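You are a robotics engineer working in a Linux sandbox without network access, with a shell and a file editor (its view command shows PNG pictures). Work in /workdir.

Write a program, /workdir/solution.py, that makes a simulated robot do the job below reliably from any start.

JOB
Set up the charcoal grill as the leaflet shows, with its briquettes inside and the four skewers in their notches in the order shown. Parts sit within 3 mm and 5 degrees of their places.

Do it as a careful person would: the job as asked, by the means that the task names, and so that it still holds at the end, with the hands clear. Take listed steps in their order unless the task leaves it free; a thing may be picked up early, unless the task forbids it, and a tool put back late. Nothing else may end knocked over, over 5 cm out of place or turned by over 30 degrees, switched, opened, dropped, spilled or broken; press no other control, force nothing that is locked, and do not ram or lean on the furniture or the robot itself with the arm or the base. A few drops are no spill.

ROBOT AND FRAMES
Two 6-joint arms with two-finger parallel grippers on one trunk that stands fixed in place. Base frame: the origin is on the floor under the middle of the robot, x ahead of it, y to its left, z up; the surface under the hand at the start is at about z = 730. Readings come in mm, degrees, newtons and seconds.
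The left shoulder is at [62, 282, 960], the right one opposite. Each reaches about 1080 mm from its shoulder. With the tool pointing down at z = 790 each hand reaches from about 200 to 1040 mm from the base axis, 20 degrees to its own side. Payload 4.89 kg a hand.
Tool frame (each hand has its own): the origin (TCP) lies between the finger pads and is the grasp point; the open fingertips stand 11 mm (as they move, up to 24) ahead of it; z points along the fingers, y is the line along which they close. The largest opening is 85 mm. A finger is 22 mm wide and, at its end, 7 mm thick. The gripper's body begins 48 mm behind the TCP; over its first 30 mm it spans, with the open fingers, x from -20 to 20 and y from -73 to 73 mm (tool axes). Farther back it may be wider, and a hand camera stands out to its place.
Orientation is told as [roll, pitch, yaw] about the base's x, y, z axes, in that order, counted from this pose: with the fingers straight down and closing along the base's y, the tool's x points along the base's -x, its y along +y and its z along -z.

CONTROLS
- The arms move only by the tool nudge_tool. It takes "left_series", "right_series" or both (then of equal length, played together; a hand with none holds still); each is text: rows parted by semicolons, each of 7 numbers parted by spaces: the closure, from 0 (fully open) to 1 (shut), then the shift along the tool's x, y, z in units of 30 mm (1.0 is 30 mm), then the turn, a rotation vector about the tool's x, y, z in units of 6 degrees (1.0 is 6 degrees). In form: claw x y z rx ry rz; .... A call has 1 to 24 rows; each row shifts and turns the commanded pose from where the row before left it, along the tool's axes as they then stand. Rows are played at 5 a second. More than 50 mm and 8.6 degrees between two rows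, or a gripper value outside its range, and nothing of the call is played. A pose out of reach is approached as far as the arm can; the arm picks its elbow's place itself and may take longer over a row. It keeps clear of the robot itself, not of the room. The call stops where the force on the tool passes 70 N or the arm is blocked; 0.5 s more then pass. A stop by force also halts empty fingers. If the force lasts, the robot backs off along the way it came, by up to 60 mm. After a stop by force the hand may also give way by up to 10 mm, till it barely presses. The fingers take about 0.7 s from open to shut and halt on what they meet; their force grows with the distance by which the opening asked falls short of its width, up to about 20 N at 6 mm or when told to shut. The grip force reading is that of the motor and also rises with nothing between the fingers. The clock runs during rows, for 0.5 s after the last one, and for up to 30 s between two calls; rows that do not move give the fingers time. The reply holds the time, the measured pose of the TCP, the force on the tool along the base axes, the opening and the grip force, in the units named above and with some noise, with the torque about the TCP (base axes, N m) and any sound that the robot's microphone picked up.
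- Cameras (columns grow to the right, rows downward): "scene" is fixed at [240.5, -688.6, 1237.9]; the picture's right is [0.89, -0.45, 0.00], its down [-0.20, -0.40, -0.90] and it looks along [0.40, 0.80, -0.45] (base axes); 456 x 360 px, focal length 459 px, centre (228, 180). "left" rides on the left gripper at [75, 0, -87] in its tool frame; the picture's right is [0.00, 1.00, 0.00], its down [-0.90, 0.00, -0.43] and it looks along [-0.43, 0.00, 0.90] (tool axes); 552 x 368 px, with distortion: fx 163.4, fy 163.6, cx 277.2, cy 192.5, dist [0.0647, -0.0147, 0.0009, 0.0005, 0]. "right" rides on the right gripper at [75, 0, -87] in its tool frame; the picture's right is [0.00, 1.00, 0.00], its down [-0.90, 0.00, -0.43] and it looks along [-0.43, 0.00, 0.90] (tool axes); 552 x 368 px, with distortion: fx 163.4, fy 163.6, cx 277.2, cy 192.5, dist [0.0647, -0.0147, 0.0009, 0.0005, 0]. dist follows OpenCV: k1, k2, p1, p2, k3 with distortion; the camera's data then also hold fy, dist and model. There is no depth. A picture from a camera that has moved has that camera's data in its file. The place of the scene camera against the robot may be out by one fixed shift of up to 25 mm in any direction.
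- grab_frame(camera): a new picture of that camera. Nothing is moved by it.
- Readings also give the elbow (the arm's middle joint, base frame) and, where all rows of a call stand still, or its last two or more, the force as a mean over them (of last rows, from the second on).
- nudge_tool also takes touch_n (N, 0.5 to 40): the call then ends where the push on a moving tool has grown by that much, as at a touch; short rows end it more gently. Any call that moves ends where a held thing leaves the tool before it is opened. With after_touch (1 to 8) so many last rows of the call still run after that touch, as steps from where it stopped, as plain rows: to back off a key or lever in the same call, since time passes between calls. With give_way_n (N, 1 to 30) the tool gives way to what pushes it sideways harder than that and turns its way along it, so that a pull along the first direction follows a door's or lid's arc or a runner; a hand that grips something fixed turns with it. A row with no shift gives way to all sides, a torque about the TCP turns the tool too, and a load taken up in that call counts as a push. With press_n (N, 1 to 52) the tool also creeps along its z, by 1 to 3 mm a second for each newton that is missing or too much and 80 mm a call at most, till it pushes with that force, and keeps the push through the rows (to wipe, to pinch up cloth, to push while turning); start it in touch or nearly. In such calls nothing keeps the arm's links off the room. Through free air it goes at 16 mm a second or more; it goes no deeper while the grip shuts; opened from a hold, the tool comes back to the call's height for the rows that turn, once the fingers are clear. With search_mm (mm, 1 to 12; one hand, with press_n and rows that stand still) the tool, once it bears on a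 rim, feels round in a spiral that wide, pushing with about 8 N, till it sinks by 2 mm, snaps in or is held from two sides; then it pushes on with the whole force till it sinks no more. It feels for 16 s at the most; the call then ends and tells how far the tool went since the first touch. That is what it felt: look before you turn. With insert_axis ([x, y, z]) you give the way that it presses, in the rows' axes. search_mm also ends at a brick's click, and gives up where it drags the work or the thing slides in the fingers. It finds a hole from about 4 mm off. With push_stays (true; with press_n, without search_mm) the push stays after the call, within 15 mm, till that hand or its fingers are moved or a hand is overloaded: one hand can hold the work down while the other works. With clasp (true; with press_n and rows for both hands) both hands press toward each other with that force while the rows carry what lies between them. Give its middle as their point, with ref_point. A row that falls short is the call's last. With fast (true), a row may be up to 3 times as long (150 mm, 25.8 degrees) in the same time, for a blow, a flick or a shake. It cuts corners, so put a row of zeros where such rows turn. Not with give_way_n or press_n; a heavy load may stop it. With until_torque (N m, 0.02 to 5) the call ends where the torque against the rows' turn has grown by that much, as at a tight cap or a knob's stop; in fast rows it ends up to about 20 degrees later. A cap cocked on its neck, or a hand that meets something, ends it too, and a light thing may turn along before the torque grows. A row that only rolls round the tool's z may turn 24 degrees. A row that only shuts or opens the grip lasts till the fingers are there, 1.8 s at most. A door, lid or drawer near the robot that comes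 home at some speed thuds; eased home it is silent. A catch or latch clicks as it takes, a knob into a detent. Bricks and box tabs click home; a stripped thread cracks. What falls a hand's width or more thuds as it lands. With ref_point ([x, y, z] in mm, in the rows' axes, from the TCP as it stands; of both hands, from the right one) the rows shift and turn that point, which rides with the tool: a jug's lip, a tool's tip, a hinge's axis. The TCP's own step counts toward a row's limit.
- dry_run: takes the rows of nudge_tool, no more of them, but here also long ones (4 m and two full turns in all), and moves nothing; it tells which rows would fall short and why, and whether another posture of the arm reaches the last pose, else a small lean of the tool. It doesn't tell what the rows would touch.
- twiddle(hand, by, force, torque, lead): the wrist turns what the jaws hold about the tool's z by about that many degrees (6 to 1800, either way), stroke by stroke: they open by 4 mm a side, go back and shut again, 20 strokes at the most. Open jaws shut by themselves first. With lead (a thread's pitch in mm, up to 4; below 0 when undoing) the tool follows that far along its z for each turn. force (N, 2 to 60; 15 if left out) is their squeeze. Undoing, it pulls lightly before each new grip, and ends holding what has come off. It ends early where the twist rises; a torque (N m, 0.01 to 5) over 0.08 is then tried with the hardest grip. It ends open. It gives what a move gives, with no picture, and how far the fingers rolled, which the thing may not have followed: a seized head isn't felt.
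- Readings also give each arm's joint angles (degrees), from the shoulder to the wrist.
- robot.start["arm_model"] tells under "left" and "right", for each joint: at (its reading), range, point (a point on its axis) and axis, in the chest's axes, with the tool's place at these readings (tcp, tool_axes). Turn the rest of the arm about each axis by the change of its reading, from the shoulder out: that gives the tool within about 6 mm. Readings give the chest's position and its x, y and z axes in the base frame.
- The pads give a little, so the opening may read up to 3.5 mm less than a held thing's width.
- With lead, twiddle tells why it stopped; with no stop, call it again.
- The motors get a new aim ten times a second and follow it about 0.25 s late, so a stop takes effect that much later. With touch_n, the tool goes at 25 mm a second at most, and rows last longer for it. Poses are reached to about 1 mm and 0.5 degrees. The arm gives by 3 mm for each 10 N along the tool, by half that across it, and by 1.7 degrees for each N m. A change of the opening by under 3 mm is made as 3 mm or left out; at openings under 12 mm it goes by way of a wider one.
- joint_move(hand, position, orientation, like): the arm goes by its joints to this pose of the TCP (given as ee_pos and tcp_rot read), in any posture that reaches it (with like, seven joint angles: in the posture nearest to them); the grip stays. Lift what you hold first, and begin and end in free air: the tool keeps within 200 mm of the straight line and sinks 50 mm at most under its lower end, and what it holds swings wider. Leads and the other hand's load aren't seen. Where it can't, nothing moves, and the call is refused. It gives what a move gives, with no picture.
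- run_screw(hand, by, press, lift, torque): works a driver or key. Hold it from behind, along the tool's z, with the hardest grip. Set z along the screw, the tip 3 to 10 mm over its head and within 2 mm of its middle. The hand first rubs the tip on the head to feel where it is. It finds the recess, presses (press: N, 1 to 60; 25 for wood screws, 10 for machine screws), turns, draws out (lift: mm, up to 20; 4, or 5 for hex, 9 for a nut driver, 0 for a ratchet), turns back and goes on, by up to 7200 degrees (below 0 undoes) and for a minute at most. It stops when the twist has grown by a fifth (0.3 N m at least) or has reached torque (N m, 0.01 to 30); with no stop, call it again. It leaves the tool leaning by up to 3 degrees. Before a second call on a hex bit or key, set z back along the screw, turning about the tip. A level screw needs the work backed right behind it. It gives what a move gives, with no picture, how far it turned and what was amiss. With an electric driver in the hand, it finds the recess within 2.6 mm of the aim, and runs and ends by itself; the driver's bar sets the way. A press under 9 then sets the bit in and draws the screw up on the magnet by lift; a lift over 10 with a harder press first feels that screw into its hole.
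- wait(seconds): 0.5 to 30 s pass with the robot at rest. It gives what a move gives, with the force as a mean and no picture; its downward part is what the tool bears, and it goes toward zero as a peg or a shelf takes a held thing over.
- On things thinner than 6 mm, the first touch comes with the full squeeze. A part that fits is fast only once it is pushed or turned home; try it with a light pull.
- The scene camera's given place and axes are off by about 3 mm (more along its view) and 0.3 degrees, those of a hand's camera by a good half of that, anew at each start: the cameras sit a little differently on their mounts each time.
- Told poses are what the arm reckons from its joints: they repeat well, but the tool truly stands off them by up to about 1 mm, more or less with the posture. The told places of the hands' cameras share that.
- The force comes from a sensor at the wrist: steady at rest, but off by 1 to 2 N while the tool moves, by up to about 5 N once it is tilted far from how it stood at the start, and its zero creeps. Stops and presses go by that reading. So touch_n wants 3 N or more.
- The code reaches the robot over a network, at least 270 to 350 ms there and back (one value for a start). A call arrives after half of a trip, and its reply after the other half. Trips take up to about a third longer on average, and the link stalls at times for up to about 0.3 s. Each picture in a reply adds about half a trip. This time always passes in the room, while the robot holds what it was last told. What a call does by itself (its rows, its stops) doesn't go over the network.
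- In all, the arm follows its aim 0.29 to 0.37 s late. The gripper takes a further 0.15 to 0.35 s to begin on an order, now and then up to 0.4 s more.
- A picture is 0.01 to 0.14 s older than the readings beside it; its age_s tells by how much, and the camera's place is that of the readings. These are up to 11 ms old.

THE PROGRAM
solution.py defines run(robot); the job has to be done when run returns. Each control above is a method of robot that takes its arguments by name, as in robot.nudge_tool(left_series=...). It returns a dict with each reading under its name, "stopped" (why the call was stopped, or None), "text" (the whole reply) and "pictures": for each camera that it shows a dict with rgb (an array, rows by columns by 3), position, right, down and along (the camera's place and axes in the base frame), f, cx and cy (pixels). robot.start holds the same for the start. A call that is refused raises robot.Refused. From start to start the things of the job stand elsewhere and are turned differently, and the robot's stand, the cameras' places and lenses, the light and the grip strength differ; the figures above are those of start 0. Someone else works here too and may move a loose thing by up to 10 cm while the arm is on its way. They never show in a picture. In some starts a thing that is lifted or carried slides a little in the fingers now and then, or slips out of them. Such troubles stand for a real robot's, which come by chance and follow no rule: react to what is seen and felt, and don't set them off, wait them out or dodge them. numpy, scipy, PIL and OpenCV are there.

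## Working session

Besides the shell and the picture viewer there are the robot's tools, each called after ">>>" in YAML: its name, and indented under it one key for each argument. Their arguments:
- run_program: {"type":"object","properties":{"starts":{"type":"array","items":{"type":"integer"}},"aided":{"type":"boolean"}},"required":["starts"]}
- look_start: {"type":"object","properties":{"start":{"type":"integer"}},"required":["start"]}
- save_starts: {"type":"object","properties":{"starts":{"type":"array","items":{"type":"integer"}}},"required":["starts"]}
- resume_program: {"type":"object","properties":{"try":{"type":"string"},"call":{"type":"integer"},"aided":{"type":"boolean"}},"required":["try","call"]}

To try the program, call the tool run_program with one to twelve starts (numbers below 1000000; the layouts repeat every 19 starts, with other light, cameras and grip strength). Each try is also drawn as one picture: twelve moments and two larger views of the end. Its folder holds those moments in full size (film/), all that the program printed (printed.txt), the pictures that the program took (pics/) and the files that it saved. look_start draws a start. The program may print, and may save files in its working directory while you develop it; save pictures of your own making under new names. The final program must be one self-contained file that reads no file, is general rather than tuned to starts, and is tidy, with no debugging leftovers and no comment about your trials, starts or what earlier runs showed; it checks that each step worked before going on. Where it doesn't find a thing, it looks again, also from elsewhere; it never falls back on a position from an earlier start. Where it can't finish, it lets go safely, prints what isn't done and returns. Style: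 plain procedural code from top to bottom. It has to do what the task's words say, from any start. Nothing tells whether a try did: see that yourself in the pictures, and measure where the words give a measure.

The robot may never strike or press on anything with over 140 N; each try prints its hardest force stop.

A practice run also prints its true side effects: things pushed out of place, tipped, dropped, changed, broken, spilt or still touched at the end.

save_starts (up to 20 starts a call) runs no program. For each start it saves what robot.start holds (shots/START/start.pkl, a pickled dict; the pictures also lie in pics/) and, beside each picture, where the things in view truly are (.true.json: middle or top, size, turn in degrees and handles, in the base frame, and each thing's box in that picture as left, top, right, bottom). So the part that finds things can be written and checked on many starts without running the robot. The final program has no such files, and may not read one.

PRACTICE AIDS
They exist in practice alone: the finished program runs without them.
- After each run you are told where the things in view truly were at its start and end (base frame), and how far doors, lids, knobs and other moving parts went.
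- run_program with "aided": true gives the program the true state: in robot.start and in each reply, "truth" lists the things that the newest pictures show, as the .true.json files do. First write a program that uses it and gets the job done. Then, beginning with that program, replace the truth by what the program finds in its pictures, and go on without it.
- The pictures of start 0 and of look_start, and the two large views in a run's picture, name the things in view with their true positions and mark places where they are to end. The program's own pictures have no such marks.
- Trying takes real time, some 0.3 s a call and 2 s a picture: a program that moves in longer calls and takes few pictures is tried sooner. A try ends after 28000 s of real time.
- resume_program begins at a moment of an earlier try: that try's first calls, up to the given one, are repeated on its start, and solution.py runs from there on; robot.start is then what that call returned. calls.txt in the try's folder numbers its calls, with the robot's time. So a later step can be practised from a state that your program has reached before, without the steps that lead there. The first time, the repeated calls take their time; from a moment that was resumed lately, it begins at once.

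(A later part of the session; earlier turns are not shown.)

```bash
cd /workdir && cat src/c_camera.py src/d_fit.py src/e_search.py
```

```text
# ---------------------------------------------------------------- the gripper and its camera

CAMERA_MOUNT = pose(-75, 0, 87, pitch=-25.55) @ pose(yaw=90, roll=180)
# Edges of the left half of the fully open gripper, from which a camera's true mount is found.
GRIPPER_EDGES = np.array([
    [[-10.20, -44.49, -3.38], [-10.30, -44.44, 25.66]], [[11.85, -43.10, -3.11], [11.67, -43.02, 25.68]],
    [[-10.35, -48.26, 26.27], [-10.31, -43.94, 25.95]], [[-18.88, -30.11, 48.71], [-18.90, -22.33, 57.79]],
    [[-11.31, -14.26, 49.45], [-11.30, -8.47, 49.47]], [[-11.32, -5.75, 49.99], [-11.32, -0.60, 51.39]],
    [[-12.82, -73.15, 37.64], [-13.10, -69.82, 62.60]]])


def finger_reach(opening):
    """How far the fingertips stand ahead of the TCP."""
    return np.sqrt(57.5 ** 2 - (max(opening, 11.4) / 2 - 5.7) ** 2) - 33


def gripper_solids(opening):
    """The fingers and the palm, a little oversize."""
    y, tip = opening / 2, -finger_reach(opening)
    finger = [solid(slab(-11.5, 11.5, y - 0.3, y + 8, tip - 0.5) + slab(-11.5, 11.5, y - 0.3, y + 13, tip + 38)),
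              solid(slab(-14, 14, y + 1, y + 15, tip + 36) + slab(-14, 14, y + 1, y + 31, tip + 47)
                    + slab(-14, 14, y + 1, y + 32, tip + 58)),
              solid(slab(-19.5, 19.5, y + 1.5, y + 15, tip + 38.5) + slab(-19.5, 19.5, y + 1.5, y + 15, tip + 50)
                    + slab(-19.5, 19.5, 6, 21, 83)),
              solid(slab(-14, 14, y + 14, y + 32, tip + 52) + slab(-14, 14, 27, 70, 85))]
    palm = solid(slab(-11.5, 11.5, -18, 18, 48.7) + slab(-37, 37, -30, 30, 66) + slab(-38, 38, -38, 38, 95))
    return mirrored(finger, y=True) + [palm]


def project(lens, points):
    """Pixels of points given in the camera's frame; points far outside the view land outside the picture."""
    depth = np.maximum(points[..., 2], 1e-3)
    x, y = points[..., 0] / depth, points[..., 1] / depth
    k1, k2, p1, p2, k3 = lens['dist']
    r2 = np.minimum(x * x + y * y, 4.3)
    scale = np.where(r2 < 4.3, 1 + r2 * (k1 + r2 * (k2 + r2 * k3)), 3)
    return np.stack([lens['cx'] + lens['f'] * (x * scale + 2 * p1 * x * y + p2 * (r2 + 2 * x * x)),
                     lens['cy'] + lens['fy'] * (y * scale + p1 * (r2 + 2 * y * y) + 2 * p2 * x * y)], -1)


def pixel_rays(lens, shape):
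    """The ray of every second pixel, in the camera's frame."""
    rows, columns = np.mgrid[0:shape[0]:2, 0:shape[1]:2]
    matrix = np.array([[lens['f'], 0, lens['cx']], [0, lens['fy'], lens['cy']], [0, 0, 1]])
    flat = cv2.undistortPoints(np.stack([columns, rows], -1).reshape(-1, 1, 2).astype(float), matrix, np.array(lens['dist']))
    return unit(np.c_[flat[:, 0], np.ones(len(flat))]).reshape(*rows.shape, 3)


def make_view(hand, picture, where, opening):
    """A picture with all that is needed to compare models with it; where is the hand's pose."""
    mount = state['mount'][hand]
    image = cv2.GaussianBlur(picture['rgb'].astype(np.float32), (0, 0), 0.6)
    lens = {key: picture[key] for key in ('f', 'fy', 'cx', 'cy', 'dist')}
    rays = pixel_rays(lens, image.shape)
    hidden = np.isfinite(first_hit(gripper_solids(opening), mount[:3, 3], rays.reshape(-1, 3) @ mount[:3, :3].T))
    free = cv2.resize(1 - hidden.reshape(rays.shape[:2]).astype(np.float32), image.shape[1::-1])
    free[:3] = free[-3:] = free[:, :3] = free[:, -3:] = 0
    red, green, blue = np.moveaxis(np.log(image + 6), 2, 0)
    tones = np.dstack([(red + green + blue) / 3, red - green, green - blue])
    seen = tones[free > 0.5]
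    grey = seen[np.linalg.norm(seen[:, 1:] - state['white'].get(hand, np.median(seen[:, 1:], 0)), axis=1) < 0.1]
    table = np.r_[np.percentile(grey[:, 0], 65), np.median(grey[:, 1:], 0)]
    grain = np.median(np.linalg.norm(image[:200, 1:] - image[:200, :-1], axis=2)) / 1.73
    return {'hand': hand, 'where': where, 'mount': mount, 'camera': where @ mount, 'lens': lens, 'rays': rays, 'image': image,
            'free': free, 'tones': (tones - table).astype(np.float32), 'table': table, 'grain': grain}


def sample(image, pixels):
    pixels = np.clip(pixels, -9, 9000).astype(np.float32)
    return cv2.remap(image, pixels[..., 0], pixels[..., 1], cv2.INTER_LINEAR)


def likeness(model, tones):
    return np.exp(-0.5 * np.minimum(((tones - model['colour']) / model['spread']) ** 4, 50).sum(-1))


# ---------------------------------------------------------------- fitting a model's edges to pictures

def visible_edges(solids, eye, spacing, blockers=()):
    """Points of the outlines and sharp edges seen from the eye, about spacing (radians) apart.

    With them come their directions, and on which side they are brighter where that is known.
    """
    starts, ends, shades = [], [], []
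    for each in solids:
        planes, (a, b, f, g) = each['planes'], each['edges'].T
        front = planes[:, :3] @ eye + planes[:, 3] > 0
        sharp = (planes[f, :3] * planes[g, :3]).sum(1) < 0.45
        shown = (front[f] != front[g]) | (front[f] & sharp)
        starts.append(each['corners'][a[shown]])
        ends.append(each['corners'][b[shown]])
        shades.append(each['shade'] * np.sign(np.cross(ends[-1] - eye, starts[-1] - eye) @ (each['corners'].mean(0) - eye)))
    starts, ends = np.vstack(starts), np.vstack(ends)
    shares = np.r_[0, np.cumsum(np.linalg.norm(unit(starts - eye) - unit(ends - eye), axis=1) / spacing + 1e-9)]
    edge, along = np.divmod(np.interp(np.arange(0.5, shares[-1]), shares, np.arange(len(shares))), 1)
    edge = edge.astype(int)
    points = starts[edge] + along[:, None] * (ends - starts)[edge]
    clear = first_hit([*solids, *blockers], eye, unit(points - eye)) > np.linalg.norm(points - eye, axis=1) - 0.4
    return points[clear], unit(ends - starts)[edge[clear]], np.concatenate(shades)[edge[clear]]


def edge_profiles(view, to_camera, points, directions, shades, offsets):
    """For edge points: how they shift across the edge with the model's pose, and the picture's contrast at offsets."""
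    lens = view['lens']
    pixels = project(lens, carried(to_camera, points))
    along = unit(project(lens, carried(to_camera, points + 0.1 * directions)) - pixels)
    across = along[:, ::-1] * [1, -1]
    shifts = np.stack([((project(lens, carried(nudged(to_camera, 0.02 * step), points)) - pixels) * across).sum(1) / 0.02
                       for step in np.eye(6)], 1)
    lines = pixels[:, None] + offsets[None, :, None] * across[:, None]
    contrast = sum(sample(view['image'], lines + side * along[:, None] + 0.6 * across[:, None])
                   - sample(view['image'], lines + side * along[:, None] - 0.6 * across[:, None]) for side in (-1, 0, 1))
    expected = contrast.sum(2) * shades[:, None] >= 0
    return shifts, expected * np.linalg.norm(contrast, axis=2) / 6.24 / (1.5 + view['grain'])


def align(shifts, contrast, offsets, slack, centre, widely):
    """The change of pose that brings the edge points onto the strongest contrast, and the share that then lies on some."""
    rows, step = np.arange(len(shifts)), offsets[1] - offsets[0]
    strength = contrast ** 2 / (1 + contrast ** 2)
    inner = contrast[:, 1:-1]
    peak = (inner >= contrast[:, :-2]) & (inner > contrast[:, 2:]) & (inner > 0.7)
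    bend = np.minimum(contrast[:, :-2] - 2 * inner + contrast[:, 2:], -1e-6)
    peak_at = offsets[1:-1] + step * np.clip(0.5 * (contrast[:, :-2] - contrast[:, 2:]) / bend, -0.5, 0.5)
    scaled = shifts * slack
    leverage = (scaled @ inverse(scaled.T @ scaled + 0.02 * len(rows) * np.eye(6)) * scaled).sum(1)
    importance = 0.4 / len(rows) + 0.6 * leverage / leverage.sum()
    change = np.zeros(6)
    if widely:
        ridges = (peak * (0.7 * strength[:, 1:-1] + 0.3 * inner / (inner + 5))).astype(np.float32)
        random = np.random.default_rng(0)
        for share in (1.0, 0.35, 0.12):
            width = max(0.7, np.median(np.abs(shifts) @ slack) * share / 6) / step
            reach = np.arange(-int(2 * width), int(2 * width) + 1)
            hills = np.max([np.roll(ridges, k, 1) * np.exp(-0.5 * (k / width) ** 2) for k in reach], 0)
            trials = np.vstack([change, change + share * slack * random.uniform(-1, 1, (1200, 6))])
            columns = np.clip(np.rint((trials @ shifts.T - offsets[1]) / step).astype(int), 0, hills.shape[1] - 1)
            scores = hills[rows, columns] @ importance - 0.01 * (((trials - centre) / slack) ** 2).sum(1)
            change = trials[scores.argmax()]
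    for width in (1.2, 0.8, 0.6, 0.5, 0.5, 0.5):
        misses = peak_at - (shifts @ change)[:, None]
        merit = peak * strength[:, 1:-1] * np.sqrt(inner) / (1 + (misses / width) ** 2)
        nearest = merit.argmax(1)
        miss = misses[rows, nearest]
        weight = (peak * strength[:, 1:-1])[rows, nearest] / (1 + (miss / width) ** 2) ** 2
        weighted = shifts.T * weight * min(2.0, 600 / len(rows))
        change = change + np.linalg.solve(weighted @ shifts + np.diag(slack ** -2.0), weighted @ miss + (centre - change) / slack ** 2)
    return change, importance @ (peak[rows, nearest] & (np.abs(miss) < 0.9))


def fit_edges(edges_seen, guess, views, slack):
    """Fits a pose, within about the slack (three shifts, three turns, in its own axes), to the views.

    edges_seen(frame, eye) gives what visible_edges does. Returns the pose and the share of edges found.
    """
    frame, slack, found = guess, np.array(slack, float), 0.0
    for widely in (True, False):
        tracks = []
        for view in views:
            to_camera = inverse(view['camera']) @ frame
            points, directions, shades = edges_seen(frame, inverse(to_camera)[:3, 3])
            shown = sample(view['free'], project(view['lens'], carried(to_camera, points))[None])[0] > 0.9 if len(points) else []
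            if np.sum(shown) >= 8:
                tracks.append((view, to_camera, points[shown], directions[shown], shades[shown]))
        if not tracks:
            return guess, 0.0
        probe = np.vstack([edge_profiles(*track, np.zeros(1))[0] for track in tracks])
        reach = min(45, np.percentile(np.linalg.norm(probe * slack, axis=1), 90)) + 3 if widely else 3
        offsets = np.arange(-reach, reach + 0.1, 0.4)
        shifts, contrast = map(np.vstack, zip(*[edge_profiles(*track, offsets) for track in tracks]))
        change, found = align(shifts, contrast, offsets, slack, change_between(frame, guess), widely)
        frame = nudged(frame, change)
    return frame, found


def fit(name, guess, views, slack, blockers=(), pivot=np.eye(4), fittings=()):
    """Fits a thing, with any further solids on it, to the views. The slack counts in the axes of the pivot, a frame on the thing."""
    spacing, results = 0.012 * np.sqrt(len(views)), []
    for roll in KINDS[name]['rolls']:
        solids = placed(inverse(pivot) @ roll, [*KINDS[name]['solids'], *fittings])
        results.append(fit_edges(lambda frame, eye: visible_edges(solids, eye, spacing, placed(inverse(frame), blockers)),
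                                 guess @ pivot, views, slack))
    frame, found = max(results, key=lambda result: result[1])
    return frame @ inverse(pivot), found


def colour_share(name, frame, views, blockers=()):
    """How much of what should show the thing in the views has its colour."""
    model, shares = KINDS[name], []
    for view in views:
        to_model = inverse(frame) @ view['camera']
        eye, rays = to_model[:3, 3], view['rays'] @ to_model[:3, :3].T
        widest = (unit(model['corners'] - eye) @ unit(-eye)).min()
        near = (rays @ unit(-eye) > widest) & (view['free'][::2, ::2] > 0.9)
        depth = first_hit(model['solids'], eye, rays[near])
        hit = np.isfinite(depth)
        shown = depth[hit] < first_hit(placed(inverse(frame), blockers), eye, rays[near][hit])
        shares.extend(likeness(model, view['tones'][::2, ::2][near][hit][shown]))
    return np.mean(shares) if len(shares) > 5 else 0.0


def calibrate_camera(views):
    """The camera's mount, from where the fully open fingers show in its pictures."""
    edges = np.vstack([GRIPPER_EDGES, GRIPPER_EDGES * [1, -1, 1]])
    edges = carried(inverse(CAMERA_MOUNT), edges)
    points = np.vstack([edges[:, 0] + share * (edges[:, 1] - edges[:, 0]) for share in np.arange(0.05, 1, 0.1)])
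    directions = np.tile(unit(edges[:, 1] - edges[:, 0]), (10, 1))
    bare = [dict(view, camera=np.eye(4), free=np.ones_like(view['free']), grain=view['grain'] - 0.7) for view in views]
    offset, found = fit_edges(lambda frame, eye: (points, directions, np.zeros(len(points))), np.eye(4), bare,
                              [5, 5, 9, 0.2, 0.2, 0.2])
    return CAMERA_MOUNT @ inverse(offset), found


# ---------------------------------------------------------------- searching the table

CELL = 2.0


def marks(model, tones):
    """Where a plan view shows the model's holes, darker than all round them, or if it has none, its colour."""
    if not model['holes']:
        return np.maximum(likeness(model, tones) - likeness(model, np.zeros(3)), 0)
    brightness = cv2.GaussianBlur(tones[..., 0], (0, 0), 0.6)
    around = np.min([np.roll(brightness, np.rint(step[:2]).astype(int), (0, 1)) for step in ring(0, 0, 3.6, 0, 8)], 0)
    return cv2.dilate(np.clip((around - brightness) / 0.15, 0, 1), np.ones((3, 3)))


def plan_view(views, bounds, height, model, known=()):
    """The views laid onto a level plane: per cell the edge direction (angle doubled, two layers) and the model's marks."""
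    x0, x1, y0, y1 = bounds
    y, x = np.mgrid[y0:y1:CELL, x0:x1:CELL]
    points = np.dstack([x, y, np.full_like(x, height)])
    layers, weights = np.zeros((*x.shape, 3), np.float32), np.full(x.shape, 2e-3, np.float32)
    for view in views:
        seen = carried(inverse(view['camera']), points)
        pixels = project(view['lens'], seen)
        steepness = (view['camera'][2, 3] - height) / np.linalg.norm(seen, axis=2)
        covered = np.isfinite(first_hit(placed(inverse(view['camera']), known), np.zeros(3), view['rays'].reshape(-1, 3)))
        bare = sample(1 - covered.reshape(view['rays'].shape[:2]).astype(np.float32), pixels / 2)
        weight = cv2.erode((sample(view['free'], pixels) * bare > 0.9).astype(np.float32), np.ones((5, 5))) * steepness ** 6
        tones = sample(view['tones'], pixels)
        smooth = cv2.GaussianBlur(tones * np.float32([1, 0.5, 0.5]), (0, 0), 0.5)
        dy, dx = np.gradient(smooth, axis=(0, 1))
        power = (dx * dx + dy * dy).sum(2) + 0.05 ** 2
        edges = np.dstack([(dx * dx - dy * dy).sum(2) / power, 2 * (dx * dy).sum(2) / power])
        layers += weight[..., None] * np.dstack([edges, marks(model, tones)])
        weights += weight
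    return layers / weights[..., None]


def footprint(solids, origin, shape):
    cells = np.zeros(shape, np.uint8)
    for each in solids:
        cv2.fillConvexPoly(cells, cv2.convexHull(np.rint((each['corners'][:, :2] - origin) / CELL).astype(np.int32)), 1)
    return cells


def stencil(solids, marked):
    """What plan_view shows of the solids, as weights for its three layers, and the height at which it shows best."""
    points, directions, _ = visible_edges(solids, np.array([0, 0, 1e4]), 1e-4)
    level = np.percentile(points[:, 2], 40)
    near = np.abs(points[:, 2] - level) < 8
    half = int(np.linalg.norm(points[:, :2], axis=1).max() / CELL) + 8
    doubled = -(directions[near, 0] + 1j * directions[near, 1]) ** 2
    edges = np.zeros((2 * half + 1, 2 * half + 1, 2), np.float32)
    columns, rows = (np.rint(points[near, :2] / CELL).astype(int) + half).T
    edges[rows, columns] = np.c_[doubled.real, doubled.imag]
    edges = cv2.GaussianBlur(edges, (0, 0), 0.8)
    inside = footprint(marked, (-half * CELL, -half * CELL), edges.shape[:2])
    around = cv2.dilate(inside, np.ones((11, 11))) - cv2.dilate(inside, np.ones((3, 3)))
    colour = inside / inside.sum() - around / around.sum()
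    return np.dstack([edges / np.linalg.norm(edges, axis=2).sum(), colour]).astype(np.float32), level


def likely_places(name, rest, views, bounds, taken, count):
    """The best matches of a thing within the bounds; rest gives its height and how it lies, before it is turned."""
    weights, level = stencil(placed(rest, KINDS[name]['solids']), placed(rest, KINDS[name]['holes'] or KINDS[name]['solids']))
    margin = weights.shape[0] // 2
    wider = np.array(bounds) + CELL * margin * np.array([-1, 1, -1, 1])
    layers = plan_view(views, wider, level, KINDS[name], taken)
    front, back, right, left = state['table']
    layers[footprint([box(front + 8, back, right + 14, left - 14, 0, 1)], wider[::2], layers.shape[:2]) == 0] = 0
    layers = cv2.split(layers)
    yaws = np.arange(-90, 90, 3)
    scores = []
    for yaw in yaws:
        a, b, colour = cv2.split(cv2.warpAffine(weights, cv2.getRotationMatrix2D((margin, margin), -float(yaw), 1), weights.shape[:2]))
        cos, sin = np.float32([np.cos(np.radians(2 * yaw)), np.sin(np.radians(2 * yaw))])
        turned = (a * cos - b * sin, a * sin + b * cos, colour)
        scores.append(sum(cv2.matchTemplate(layer, part, cv2.TM_CCORR) for layer, part in zip(layers, turned)))
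    best, best_yaw = np.max(scores, 0), yaws[np.argmax(scores, 0)]
    rows, columns = np.nonzero(best == cv2.dilate(best, np.ones((11, 11))))
    order = np.argsort(-best[rows, columns])[:count]
    return [(pose(bounds[0] + CELL * c, bounds[2] + CELL * r, 0, best_yaw[r, c]) @ rest, best[r, c])
            for r, c in zip(rows[order], columns[order])]


def nearest_views(views, frame, count=4):
    return sorted(views, key=lambda view: np.linalg.norm(view['camera'][:3, 3] - frame[:3, 3])
                  + 200 * (1 - sample(view['free'], project(view['lens'], carried(inverse(view['camera']) @ frame, [[[0, 0, 10]]])))[0, 0]))[:count]


def solids_of(things):
    return [each for thing in things for each in placed(thing['pose'], KINDS[thing['name']]['solids'])]


def middle_of(name, frame):
    return carried(frame, KINDS[name]['middle'])


def top_of(thing):
    return carried(thing['pose'], KINDS[thing['name']]['corners'])[:, 2].max()


def most_alike(name, frame, before):
    """Of the poses in which a thing looks the same, the one that is most upright and most like the one before."""
    return max((frame @ each for each in KINDS[name]['symmetries']),
               key=lambda each: 4 * each[2, 2] + np.trace(before[:3, :3].T @ each[:3, :3]))


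def neighbours(things, frame, distance=260):
    return [thing for thing in things if np.linalg.norm(thing['pose'][:2, 3] - frame[:2, 3]) < distance]


def judge(name, guess, views, others, slack=(6, 6, 1, 0.3, 0.3, 4)):
    """The fitted pose, with the shares of the thing's edges and of its colour that the views then show.

    The slack counts in level axes through the thing's middle.
    """
    views, blockers = nearest_views(views, guess), solids_of(neighbours(others, guess))
    pivot = inverse(guess) @ pose(*middle_of(name, guess), yaw_of(guess))
    frame, edges = fit(name, guess, views, slack, blockers, pivot)
    return frame, edges, colour_share(name, frame, views, blockers)


def usual_rest(name):
    return pose(z=TABLE + HEIGHT_IN[HOLDER.get(name)])


def find(name, views, bounds, others):
    """The thing's pose within the bounds (x0, x1, y0, y1), apart from the other things; None if it doesn't show."""
    taken = [placed(thing['pose'], [KINDS[thing['name']]['hull']])[0] for thing in others if HOLDER.get(name) != thing['name']]
    best, best_merit = None, 0
    for guess, match in likely_places(name, usual_rest(name), views, bounds, taken, 4):
        for turn in KINDS[name]['turns'] if name == 'full rack' else [np.eye(4)]:
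            frame, edges, colour = judge(name, guess @ turn, views, others)
            if edges > 0.45 and colour > 0.35 and match + edges + colour > best_merit:
                best, best_merit = frame, match + edges + colour
    return best
```

```bash
cd /workdir && cat src/e_tumble.py src/f_motion.py
```

```text
# ---------------------------------------------------------------- searching for a part that has fallen

HUNT_REACH = 330


@cache
def outlines(name):
    """For viewing directions all round a part: points of its edges with their directions, and points of its faces."""
    model, random = KINDS[name], np.random.default_rng(0)
    heights, angles = np.linspace(-0.995, 0.995, 200), 2.39996 * np.arange(200)
    sides = np.c_[np.sqrt(1 - heights ** 2) * np.cos(angles), np.sqrt(1 - heights ** 2) * np.sin(angles), heights]
    solids, seen = placed(pose(*-model['middle']), model['solids']), []
    for eye in 280 * sides:
        points, directions, _ = visible_edges(solids, eye, 0.006)
        rays = unit(random.uniform(-1, 1, (1500, 3)) * np.ptp(model['corners'], axis=0) / 2 - eye)
        depths = first_hit(solids, eye, rays)
        faces = (eye + rays * np.minimum(depths, 999)[:, None])[np.isfinite(depths)]
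        kept = np.linspace(0, len(points) - 1, 48).astype(int)
        seen.append(np.vstack([points[kept] + directions[kept], points[kept], np.resize(faces, (24, 3))]))
    return np.float32(sides), np.float32(seen)


def evidence(name, view, others):
    """What a view shows beyond the other things: the distance to an edge of each direction, the part's colour, and the depth."""
    eye, tones, shape = view['camera'][:3, 3], view['tones'][::2, ::2], view['free'].shape
    rays = view['rays'].reshape(-1, 3) @ view['camera'][:3, :3].T
    depth, explained = np.full(tones.shape[:2], 9999.0), np.full(tones.shape[:2], likeness(KINDS[name], np.zeros(3)))
    for thing in others:
        reach = first_hit(solids_of([thing]), eye, rays).reshape(depth.shape)
        explained = np.where(reach < depth, likeness(KINDS[thing['name']], tones), explained)
        depth = np.minimum(depth, reach)
    colour = likeness(KINDS[name], tones) * (1.4 - 0.9 * explained) - 0.4
    dx, dy = (cv2.Sobel(view['image'], cv2.CV_32F, *order) * 4 / (1.5 + view['grain']) for order in ((1, 0), (0, 1)))
    edges = cv2.Canny(np.int16(dx), np.int16(dy), 20, 36, L2gradient=True) * (view['free'] > 0.99)
    across = np.arctan2(2 * (dx * dy).sum(2), (dx * dx - dy * dy).sum(2)) / 2
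    known = project(view['lens'], carried(inverse(view['camera']), visible_edges(solids_of(others), eye, 0.005)[0]))
    bare = np.ones(shape, np.uint8)
    bare[tuple(np.clip(np.rint(known[:, ::-1]).astype(int), 0, np.subtract(shape, 1)).T)] = 0
    edges *= cv2.erode(bare, np.ones((3, 3)))
    distances = [cv2.distanceTransform(np.uint8((edges == 0) | (np.abs(np.cos(across - along)) > 0.3)), cv2.DIST_L2, 3)
                 for along in np.arange(12) * np.pi / 12]
    return {'view': view, 'distances': np.array(distances), 'colour': np.float32(colour),
            'depth': np.float32(depth * (view['free'][::2, ::2] > 0.9))}


def agreement(name, middles, turns, evidences, blur):
    """How well the part explains the evidence, for many places of its middle and turns (matrices) at once."""
    sides, seen = outlines(name)
    total = np.zeros(len(middles))
    for each in evidences:
        camera, (rows, columns) = each['view']['camera'], each['view']['free'].shape
        side = (np.einsum('nji,nj->ni', turns, camera[:3, 3] - middles) @ sides.T).argmax(1)
        points = seen[side] @ np.float32(turns.transpose(0, 2, 1) @ camera[:3, :3]) + np.float32(carried(inverse(camera), middles))[:, None]
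        pixels = project(each['view']['lens'], points)
        along = pixels[:, :48] - pixels[:, 48:96]
        direction = np.rint(np.arctan2(along[..., 1], along[..., 0]) * 12 / np.pi).astype(int) % 12
        x, y = np.moveaxis(np.clip(pixels[:, 48:] + 0.5, 0, [columns - 1, rows - 1]).astype(int), 2, 0)
        shown = np.linalg.norm(points[:, 48:], axis=2) < each['depth'][y // 2, x // 2] + 5
        on_edge = np.exp(-0.5 * (each['distances'][direction, y[:, :48], x[:, :48]] / blur) ** 2)
        total += ((on_edge - 0.15) * shown[:, :48]).mean(1) + 0.6 * (each['colour'][y[:, 48:] // 2, x[:, 48:] // 2] * shown[:, 48:]).mean(1)
    return total / len(evidences)


def height_map(things, centre):
    y, x = np.mgrid[-HUNT_REACH:HUNT_REACH:CELL, -HUNT_REACH:HUNT_REACH:CELL]
    depths = first_hit(solids_of(things), np.r_[centre, TABLE + 1e5], unit(np.c_[x.ravel(), y.ravel(), np.full(x.size, -1e5)]))
    return cv2.erode(np.float32(TABLE + np.maximum(1e5 - depths, 0)).reshape(x.shape), np.ones((3, 3)))


def hunt(name, views, centre, others):
    """Poses in which the part may lie or lean near the centre, the likeliest first: random ones, bettered step by step."""
    model, random = KINDS[name], np.random.default_rng(0)
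    others = neighbours(others, pose(*centre), 400)
    evidences, heights = [evidence(name, view, others) for view in views], height_map(others, centre)
    skin = random.permutation(outlines(name)[1][:, 48:].reshape(-1, 3))[:120]

    def rate(middles, turns, blur):
        points = skin @ np.float32(turns.transpose(0, 2, 1))
        cells = np.clip((points[..., :2] + np.float32(middles[:, None, :2] - centre + HUNT_REACH)) / CELL + 0.5, 0, len(heights) - 1).astype(int)
        lowest = (heights[cells[..., 1], cells[..., 0]] - points[..., 2]).max(1)
        middles[:, 2] = np.maximum(middles[:, 2], lowest)
        return agreement(name, middles, turns, evidences, blur) - (middles[:, 2] - lowest) / 150

    def turned(vectors):
        return Rotation.from_rotvec(vectors, degrees=True).as_matrix()

    count = 60000
    middles = np.c_[centre + random.normal(0, 65, (count, 2)), np.zeros(count)]
    turns = (turned(random.normal(0, random.choice([0, 8, 25], (count, 1)), (count, 3))) @ turned(random.uniform(0, [0, 0, 360], (count, 3)))
             @ random.choice([rest[:3, :3] for rest in model['rests']], count))
    scores = np.concatenate([rate(middles[first:first + 5000], turns[first:first + 5000], 6) for first in range(0, count, 5000)])
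    for kept, blur, step, rounds in ((3000, 5, 7, 10), (1000, 3, 4, 25), (300, 2, 2, 40), (80, 1.2, 1, 60)):
        best = np.argsort(-scores)[:kept]
        middles, turns = middles[best], turns[best]
        scores = rate(middles, turns, blur)
        for _ in range(rounds):
            steps = random.normal(0, step, (kept, 6)) * (random.random((kept, 6)) < 0.5)
            new_middles, new_turns = middles + steps[:, :3], turns @ turned(steps[:, 3:] * 80 / np.hypot(*[np.roll(np.ptp(skin, axis=0), k) for k in (1, 2)]))
            new_scores = rate(new_middles, new_turns, blur)
            better = new_scores > scores
            middles[better], turns[better], scores[better] = new_middles[better], new_turns[better], new_scores[better]
    frames = np.tile(np.eye(4), (len(scores), 1, 1))
    frames[:, :3, :3], frames[:, :3, 3] = turns, middles
    return [(frames[index] @ pose(*-model['middle']), scores[index]) for index in np.argsort(-scores)]

# ---------------------------------------------------------------- moving the arms

TRAVEL_HEIGHT = 128.0


def balls_along(start, end, radius, count):
    return np.c_[np.linspace(start, end, count), np.full(count, radius)]


@cache
def gripper_balls(opening):
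    y, tip = opening / 2, -finger_reach(opening)
    finger = np.vstack([balls_along((x, y + 3.8, tip + 3.8), (x, y + 3.8, tip + 38), 4.0, 8) for x in (-7.5, -2.5, 2.5, 7.5)]
                       + [balls_along((x, y + 7, tip + 18), (x, y + 8, tip + 38), 6.0, 4) for x in (-5, 5)]
                       + [balls_along((x, y + 8, tip + 44), (x, y + 25, tip + 52), 8.0, 4) for x in (-7, 7)]
                       + [balls_along((x, y + 8, tip + 46), (x, 14, 78), 9.0, 5) for x in (-11, 11)]
                       + [balls_along((0, y + 22, tip + 58), (0, 55, 78), 15.0, 3)])
    body = np.vstack([balls_along((0, 0, 90), (0, 0, 190), 42.0, 5),
                      [[-75, 0, 90, 22], [-80, 0, 104, 32], [-50, 0, 110, 25], [42, 0, 110, 25]]])
    return np.vstack([finger, finger * [1, -1, 1, 1], body])


def hand_balls(frame, opening, load):
    """The hand at a pose, as balls. The load is given by its corners, in the hand's frame."""
    balls = np.vstack([gripper_balls(opening), np.c_[np.reshape(load, (-1, 3)), np.zeros(len(load))]])
    return np.c_[carried(frame, balls[:, :3]), balls[:, 3]]


def posture(hand, frame):
    """The arm with its elbow up: heading, roll of the last joint, distance from shoulder to wrist, and its links as balls."""
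    side, up = SIDE[hand], frame[:3, 2]
    foot, wrist = np.array([60, 420 * side, 960]), frame[:3, 3] + 242 * up
    span = wrist - foot
    heading = np.arctan2(span[1], span[0]) + side * np.arcsin(min(134 / np.hypot(*span[:2]), 1))
    ahead, left = np.array([np.cos(heading), np.sin(heading), 0]), np.array([-np.sin(heading), np.cos(heading), 0])
    link = unit(np.cross(left, up))
    bend = wrist - 100 * link
    forward, upward = (bend - foot) @ ahead, bend[2] - foot[2]
    stretch = np.hypot(forward, upward)
    rise = np.arctan2(upward, forward) + np.arccos(min((425 ** 2 + stretch ** 2 - 392 ** 2) / (850 * stretch), 1))
    elbow = foot + 425 * (np.cos(rise) * ahead + [0, 0, np.sin(rise)]) - 7 * side * left
    outer = bend + 127 * side * left
    links = np.vstack([balls_along(elbow, outer, 60.0, 7), balls_along(outer, bend, 58.0, 3), balls_along(bend, wrist, 56.0, 3)])
    roll = np.arctan2(frame[:3, 0] @ np.cross(up, link), frame[:3, 0] @ link)
    return np.degrees(heading), np.degrees(roll), stretch, links


def room_solids():
    """Table, side wall, back wall, the shelf on it, the counter to the right, and the leaflet."""
    front, back, right, left = state['table']
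    return [box(front, back, right, left, 0, TABLE), box(-500, back, left, left + 200, 0, 2000),
            box(back, back + 200, -1000, left, 0, 2000), box(front + 500, back, right + 130, left, 1235, 1265),
            box(front - 100, back, -1000, right, 0, 900), *solids_of(each for each in state['things'] if each['name'] == 'leaflet')]


def freedom(hand, frame, opening, obstacles, load=()):
    """How much room the arm has at a pose, in mm at the fingers; negative if it can't be there."""
    _, roll, stretch, links = posture(hand, frame)
    limits = min((808 - stretch) / 4, (171 - abs(roll)) / 2)
    if limits < 0:
        return limits
    return min(limits, (clearance(links, obstacles) - 10) / 4, clearance(hand_balls(frame, opening, load), obstacles))


def travel_pose(frame, opening, load=()):
    """The pose, raised or lowered until the hand and its load pass over everything on the table."""
    balls = hand_balls(frame, opening, load)
    tops = [top_of(thing) + 18 for thing in others_than(state['held'] and state['held']['thing']) if thing['name'] != 'leaflet']
    return raised(frame, max([TABLE + TRAVEL_HEIGHT, *tops]) - (balls[:, 2] - balls[:, 3]).min())


def drawn_back(frame, height):
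    """The hand's pose that much higher; over the first stretch the pads keep to their planes."""
    closing = frame[:3, 1]
    return pose(*min(height, 30) * unit([0, 0, 1] - closing[2] * closing)) @ raised(frame, max(height - 30, 0))


def coordinates(hand, frame):
    """Position, lean and turn of a pose; the turn is counted so that the last joint stays within its range."""
    axis = np.cross([0, 0, 1], frame[:3, 2])
    lean = unit(axis) * np.degrees(np.arctan2(np.linalg.norm(axis), frame[2, 2]))
    turn = yaw_of(nudged(np.eye(4), [0, 0, 0, *-lean]) @ frame)
    heading, roll = posture(hand, frame)[:2]
    return np.r_[frame[:3, 3], lean[:2], turn + 360 * round((heading + roll - turn) / 360)]


def pose_at(values):
    return nudged(pose(*values[:3]), [0, 0, 0, *values[3:5], 0]) @ pose(yaw=values[5])


def path(first, last, step=42.0):
    """Poses between two sets of coordinates, one for each row, starting and ending gently."""
    span = last - first
    count = int(np.ceil(1.3 * max(np.linalg.norm(span[:3]) / step, (np.linalg.norm(span[3:5]) + abs(span[5])) / 8, 0.5)))
    shares = np.arange(1, count + 1) / count
    return [pose_at(first + span * share) for share in shares - 0.045 * np.sin(2 * np.pi * shares)]


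def read_pose(hand):
    roll, pitch, yaw = state['reply'][hand + '_tcp_rot']
    return pose(*state['reply'][hand + '_ee_pos'], yaw, pitch, roll)


def width(hand):
    return state['reply'][hand + '_grip_width']


def holding(plan):
    return max(plan['across'] - 6, plan['squeeze'] + 0.9) < width(plan['hand']) < plan['across'] + 3


def play(hand, frames, still=2, **options):
    """Takes the hand through the poses, one a row. Returns why it stopped short, or None."""
    closure = 1 - state['opening'][hand] / FULL_OPENING
    frames = frames + [[state['aim'][hand], *frames][-1]] * still
    for first in range(0, len(frames), 24):
        aims = frames[first:first + 24]
        changes = [change_between(a, b) for a, b in zip([state['aim'][hand], *aims], aims)]
        rows = [' '.join('%.5f' % value for value in (closure, *change * [-1, 1, -1, -1, 1, -1] / [30, 30, 30, 6, 6, 6]))
                for change in changes]
        state['reply'] = state['robot'].nudge_tool(**{hand + '_series': '; '.join(rows)}, **options)
        stopped = state['reply']['stopped']
        if not stopped and np.any(np.abs(change_between(aims[-1], read_pose(hand))) > [15, 15, 15, 5, 5, 5]):
            stopped = 'fell short'
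        slipped = state['held'] and ('left the tool' in (stopped or '') or not holding(state['held']))
        state['aim'][hand] = read_pose(hand) if stopped else aims[-1]
        if slipped:
            raise Slipped
        if stopped:
            return stopped
    return None


def move(hand, goal, step=42.0, **options):
    return play(hand, path(coordinates(hand, state['aim'][hand]), coordinates(hand, goal), step), **options)


def set_opening(hand, opening):
    state['opening'][hand] = opening
    play(hand, [], still=4)


def travel(hand, goal, load=()):
    """Goes to the goal over the things on the table, by the way that leaves enough room."""
    first, last = coordinates(hand, state['aim'][hand]), coordinates(hand, goal)
    safe = max(travel_pose(frame, width(hand), load)[2, 3] for frame in [state['aim'][hand], *path(first, last)])
    ways = []
    for top in (max(first[2], last[2], safe), safe):
        start, end = np.r_[first[:2], top, first[3:]], np.r_[last[:2], top, last[3:]]
        middle = [state['table'][0] + 230, state['table'][3] - 450 + 120 * SIDE[hand], top]
        ways += [[start, end], [start, np.r_[start[:3], end[3:]], end], [start, np.r_[end[:3], start[3:]], end],
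                 [start, np.r_[middle, start[3:]], np.r_[middle, end[3:]], end]]
    obstacles, best, best_room = room_solids(), None, -np.inf
    for way in ways:
        stops = [first, *way, last]
        frames = [frame for a, b in zip(stops, stops[1:]) if np.abs(b - a).max() > 0.01 for frame in path(a, b)]
        room = min((freedom(hand, frame, width(hand), obstacles, load) for frame in frames), default=0)
        if room > best_room + 0.5:
            best, best_room = frames, room
        if room > 8:
            break
    if best_room < -8:
        raise Trouble('the %s arm finds no free way' % hand)
    if play(hand, best):
        raise Trouble('the %s arm was stopped on its way' % hand)


def look(hand):
    picture = state['robot'].grab_frame(camera=hand)['pictures'][hand]
    state['aim'][hand] = told_camera(picture) @ inverse(state['told mount'][hand])
    return make_view(hand, picture, state['aim'][hand], width(hand))


def told_camera(picture):
    camera = pose(*picture['position'])
    camera[:3, :3] = Rotation.from_matrix(np.transpose([picture['right'], picture['down'], picture['along']])).as_matrix()
    return camera


def take_turn(hand):
    """Parks the other arm, high and out of the way."""
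    for other in SIDE:
        if other != hand and state['parked'] != other:
            park(other)
            state['parked'] = other


def park(hand):
    front, _, _, left = state['table']
    y = min(left - 220, 480) if hand == 'left' else -400
    travel(hand, pose(345, y, 1080))
```

```bash
cd /workdir && cat src/g_task.py src/g_update.py src/h_plan.py
```

```text
# ---------------------------------------------------------------- learning the room

def measure_table():
    """Calibrates both cameras and finds the table's front edge and the wall at its left."""
    views = []
    for hand in SIDE:
        first = state['robot'].start['pictures'][hand]
        x, y, z = state['aim'][hand][:3, 3]
        own = [make_view(hand, first, state['aim'][hand], width(hand))]
        move(hand, pose(500, y, max(z, 1020)))
        own.append(look(hand))
        state['mount'][hand], found = calibrate_camera(own)
        state['white'][hand] = np.mean([view['table'][1:] for view in own], 0)
        if found < 0.7:
            raise Trouble('the %s camera does not show its fingers' % hand)
        views += [dict(view, camera=view['where'] @ state['mount'][hand]) for view in own]
    xs, ys = np.arange(200, 760, CELL), np.arange(-200, 900, CELL)
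    edges = plan_view(views, (200, 760, -200, 900), TABLE, KINDS['pan'])[..., 0]
    front = farthest_line(xs, np.percentile(edges[ys < 500], 25, axis=0))
    left = farthest_line(ys, np.percentile(-edges[:, xs > front + 20], 30, axis=1) * (ys > 450))
    state['table'] = front, front + TABLE_DEPTH, left - TABLE_WIDTH, left


def farthest_line(positions, strengths):
    if strengths.max() < 0.15:
        raise Trouble('the edges of the table do not show')
    last = np.flatnonzero(strengths > 0.6 * strengths.max())[-1]
    return positions[np.argmax(strengths * (np.abs(positions - positions[last]) < 10))]


def survey(shift=0.0):
    """Pictures of the whole table."""
    front, _, _, left = state['table']
    views = []
    for hand, lanes in (('right', (left - 790, left - 590)), ('left', (left - 400, left - 195))):
        take_turn(hand)
        for lane, order in zip(lanes, (1, -1)):
            for x, pitch in [(130, 0), (280, 0), (415, -15)][::order]:
                travel(hand, pose(front + x - shift, lane - shift, 920, pitch=pitch))
                views.append(look(hand))
    return views


def whole_table():
    front, _, right, left = state['table']
    return front + 15, front + 620, right + 20, left - 20


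def find_everything():
    wanted = [name for name, count in COUNTS.items() for _ in range(count)]
    for shift in (0, 60):
        views = survey(shift)
        for name in list(wanted):
            frame = find(name, views, whole_table(), state['things'])
            if frame is not None:
                wanted.remove(name)
                members = {'full rack': [('rack', np.eye(4))] + WALL_SLOTS, 'leaflet foot': [('leaflet', np.eye(4))]}
                state['things'] += [{'name': member, 'pose': frame @ offset, 'rest': usual_rest(member), 'place': None,
                                     'fallen': False, 'misses': 0, 'tries': 0}
                                    for member, offset in members.get(name, [(name, np.eye(4))])]
        if not wanted:
            return
    raise Trouble('not found: ' + ', '.join(wanted))


def the(name):
    return next(thing for thing in state['things'] if thing['name'] == name)


def others_than(*left_out):
    return [thing for thing in state['things'] if not any(thing is each for each in left_out)]


# ---------------------------------------------------------------- keeping track of the things

def levelled(thing):
    """The thing's pose, at the height and in the attitude in which it rests."""
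    return pose(*thing['pose'][:2, 3], 0, yaw_of(thing['pose'] @ inverse(thing['rest']))) @ thing['rest']


def settle(thing, frame, anew=False):
    """Notes a thing's new pose, and with the base's that of all parts in it. Anew: its height and attitude have changed."""
    thing['pose'] = frame
    if anew:
        thing['rest'] = pose(*-frame[:2, 3]) @ frame
    for each in state['things']:
        if each['place'] is not None and thing['name'] == 'base':
            each['pose'] = frame @ each['place']


def sight(thing, view):
    """Brings a thing's pose up to date from a view; False if it doesn't show where it was."""
    frame, edges, colour = judge(thing['name'], levelled(thing), [view], others_than(thing), (6, 6, 0.7, 0.3, 0.3, 4))
    shows = edges > 0.5 and colour > 0.15
    if shows:
        settle(thing, frame)
    return shows


def sight_base(views, slack=(4, 4, 0.7, 0.3, 0.3, 2)):
    """Like sight, for the base together with the walls and rails that it carries."""
    base = the('base')
    fitted = [thing for thing in state['things'] if thing['place'] is not None and top_of(thing) > TABLE + 85]
    frame, edges = fit('base', levelled(base), views, slack, solids_of(neighbours(others_than(base, *fitted), base['pose'])),
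                       fittings=solids_of(dict(thing, pose=thing['place']) for thing in fitted))
    if edges > 0.45:
        settle(base, frame)
    return edges > 0.45


def look_round(hand, centre):
    """Pictures of a place on the table from several sides."""
    front, _, right, left = state['table']
    state['opening'][hand], views = FULL_OPENING, []
    for ahead, aside, yaw in ((-70, 0, 0), (10, 100, -50), (110, 0, 0), (10, -100, 50)):
        x, y = np.clip(centre + [ahead, aside], [front + 70, right + 150], [front + 415, left - 195])
        goal = raised(travel_pose(pose(x, y, pitch=-15 * (x > front + 400)) @ pose(yaw=yaw), FULL_OPENING), 40)
        if freedom(hand, goal, FULL_OPENING, room_solids()) > 0:
            travel(hand, goal)
            views.append(look(hand))
    return views if len(views) > 1 else nearest_views(survey(), pose(*centre, TABLE))


def take_stock(hand, thing):
    """Looks round a thing that isn't where it should be, and brings it and its neighbours up to date."""
    centre = middle_of(thing['name'], thing['pose'])[:2]
    views = look_round(hand, centre)
    others = others_than(thing)
    name, guesses = thing['name'], []
    for guess, score in hunt(name, views, centre, others):
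        guess = most_alike(name, guess, thing['pose'])
        if len(guesses) < 8 and all(np.abs(change_between(other, guess)).max() > 6 for other in guesses):
            guesses.append(guess)
    frame, edges, colour = max((judge(name, guess, views, others, (4, 4, 4, 4, 4, 4)) for guess in guesses), key=lambda each: each[1] + 0.3 * each[2])
    settle(thing, frame, anew=True)


# ---------------------------------------------------------------- planning a grasp

def grasp(frame, across, opening, cost=0, squeeze=0, tips=(0,)):
    """A way to hold a part. The frame's y is the closing line, and the fingertips reach down to its origin.

    across: the part's width there; squeeze: the opening asked; tips: sideways leans that the part follows when it is gripped.
    """
    return {'frame': frame, 'across': across, 'opening': opening, 'cost': cost, 'squeeze': squeeze, 'tips': tips}


def food_grasps(across, squeeze, opening):
    """A skewer is held by its middle piece, and gently: a full squeeze can break its stick."""
    return [grasp(pose(z=depth), across, opening, cost, squeeze) for depth, cost in ((-7.5, 0), (-5, 2))]


WALL_GRASPS = [grasp(pose(z=41), 10, 24)] + [grasp(pose(0, 3.6 * side, 35, roll=90 * side), 70, 85, 2) for side in (1, -1)]
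GRASPS = {
    'pan': [grasp(pose(z=7), 76, 85)],
    'grate': [grasp(pose(z=7.5), 74.8, 85), grasp(pose(z=11.8, yaw=90), 34, 50, 3)],
    'briquette': [grasp(pose(z=6.8), 56, 72), grasp(pose(z=3.5, yaw=90), 27, 43, 1)],
    'short wall': WALL_GRASPS,
    'long wall': WALL_GRASPS,
    'rail': [grasp(pose(z=8), 3.8, 22, tips=(0, -8, 8, -14, 14))]
            + [grasp(pose(0, -2.9 * side, 2.9, roll=90 * side), 5.8, 18, 2) for side in (1, -1)],
    'tomato': food_grasps(27.5, 22, 42),
    'shallot': food_grasps(23, 17.5, 38),
    'garlic': food_grasps(15.3, 10.5, 30),
    'pepper': food_grasps(32.5, 27, 44),
}
# Each kind's places in the base's frame, and how far above them it first comes near its guides.
PLACES = {
    'pan': ([pose(0, 0, 20)], 4.6),
    'grate': ([pose(0, 0, 31.8)], 6.5),
    'briquette': ([pose(x * 31.3, 0, 42.2) for x in (-2, 2, -1, 1, 0)], 9.8),
    'short wall': ([pose(x, 0, 20, 90) for x in (-100.1, 100.1)], 70.3),
    'long wall': ([pose(0, y, 20) for y in (-50, 50)], 70.3),
    'rail': ([pose(0, y, 90.3) for y in (-50, 50)], 13.0),
    **{name: ([pose(66 - 44 * index, 0, 98.3, -90)], 12.2) for index, name in enumerate(SKEWERS)},
}
STEEPEST = 58


def grips(name):
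    """The hand's poses on a part: for each grasp both ways round, and with leans about the closing line."""
    for each in GRASPS[name]:
        back = pose(z=finger_reach(each['across']) - 4)
        for turn, lean, tip in product((0, 180), range(-56, 57, 8), each['tips']):
            pinch = each['frame'] @ pose(0, 0, 4 + 11 * abs(np.sin(np.radians(lean))) + abs(tip) / 10, turn, lean)
            yield dict(each, take=pinch @ pose(roll=tip) @ back, hold=pinch @ back, pinch=pinch, cost=each['cost'] + abs(tip) / 4,
                       release=min(each['across'] + 10, each['opening']), load=carried(inverse(pinch @ back), KINDS[name]['corners']))


def room_at(hand, frame, opening, things, load=()):
    """The least room on the way down to a pose."""
    obstacles = room_solids() + solids_of(neighbours(things, frame, 450))
    top = travel_pose(frame, opening, load)[2, 3] - frame[2, 3]
    room = np.inf
    for height in (0, top, *np.arange(12, top, 25)):
        room = min(room, freedom(hand, drawn_back(frame, height), opening, obstacles))
        if room < 0:
            break
    return room


def ways_to_take(thing):
    """The grips, each with its hand, for which there is room where the thing lies; the easiest first."""
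    options = []
    for hand, grip in product(SIDE, grips(thing['name'])):
        pick = thing['pose'] @ grip['take']
        if tilt_of(pick) < STEEPEST:
            _, roll, stretch, _ = posture(hand, pick)
            cost = grip['cost'] + tilt_of(pick) / 16 + stretch / 400 + 0.4 * (hand == state['parked']) + abs(roll) / 300
            options.append(dict(grip, thing=thing, hand=hand, roll=roll, cost=cost))
    for plan in sorted(options, key=lambda option: option['cost']):
        room = room_at(plan['hand'], thing['pose'] @ plan['take'], plan['opening'], others_than(thing) + [thing])
        if room > 0.4:
            yield dict(plan, cost=plan['cost'] + 4 / room, least=plan['cost'])


def plan_transfer(plans, targets):
    """The best of the ways to take a thing, with the one of the targets to which it brings it; None if there is none."""
    best = None
    for plan in plans:
        if best and plan['least'] >= best['cost']:
            break
        hand, others = plan['hand'], others_than(plan['thing'])
        for index, target in enumerate(targets):
            put = target @ plan['hold']
            cost = plan['cost'] + tilt_of(put) / 16 + index / 200
            if tilt_of(put) > STEEPEST or best and cost >= best['cost']:
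                continue
            room = min(room_at(hand, put, opening, others, plan['load']) for opening in (plan['across'], plan['release']))
            cost += abs(posture(hand, put)[1] - plan['roll']) / 200 + 2 / max(room, 0.5)
            if room > 0.5 and (not best or cost < best['cost']):
                best = dict(plan, target=target, cost=cost)
    return best


def free_spots(thing, rest):
    """Poses on the bare table where the thing can be put down to be taken anew, the roomiest first."""
    front, _, right, left = state['table']
    obstacles = solids_of(others_than(thing))
    radius = np.linalg.norm(carried(rest, KINDS[thing['name']]['corners'])[:, :2], axis=1).max()
    spots = []
    for x, y in product(np.arange(front + radius + 40, front + 400, 30), np.arange(right + 200, left - 200, 30)):
        room = min(clearance(np.array([[x, y, TABLE + z, radius]]), obstacles) for z in (3, 16))
        if room > 15:
            spots.append((np.linalg.norm([x, y] - thing['pose'][:2, 3]) / 10 - min(room, 90), x, y))
    return [pose(x, y, 0, yaw) @ rest for _, x, y in sorted(spots)[:12:3] for yaw in range(0, 360, 45)]


def way_stations(name):
    """The attitudes in which a part may be put down on the table, the best first. A tipped rail falls onto its foot."""
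    tipped = [pose(z=TABLE + 6.6, roll=42), pose(z=TABLE + 6.6, roll=-42)] if name == 'rail' else []
    on_other_end = [KINDS[name]['rests'][1] @ pose(yaw=180)] if 'wall' in name else []
    rests = KINDS[name]['rests']
    return [rests[0], *tipped, *on_other_end, *rests[1:]]


def free_places(name):
    taken = [thing['place'] for thing in state['things'] if thing['name'] == name and thing['place'] is not None]
    return [place @ turn for place in PLACES[name][0] for turn in KINDS[name]['turns']
            if all(np.linalg.norm((other - place)[:3, 3]) > 10 for other in taken)]


def next_move(name):
    """The plan for taking a loose part of a kind: to a place in the base, or else to a better attitude on the table."""
    base = the('base')['pose']
    loose = sorted((thing for thing in state['things'] if thing['name'] == name and thing['place'] is None),
                   key=lambda thing: np.linalg.norm(thing['pose'][:2, 3] - base[:2, 3]))
    loose = [thing for thing in loose if thing['fallen']] or loose
    for thing in loose:
        plan = plan_transfer(ways_to_take(thing), [base @ place for place in free_places(name)])
        if plan:
            return dict(plan, place=inverse(base) @ plan['target'])
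    for thing in loose:
        plans = list(ways_to_take(thing))
        for rest in way_stations(name) if plans else []:
            plan = plan_transfer(plans, free_spots(thing, rest))
            if plan:
                return dict(plan, place=None)
    raise Trouble('the %s cannot be reached' % name)
```

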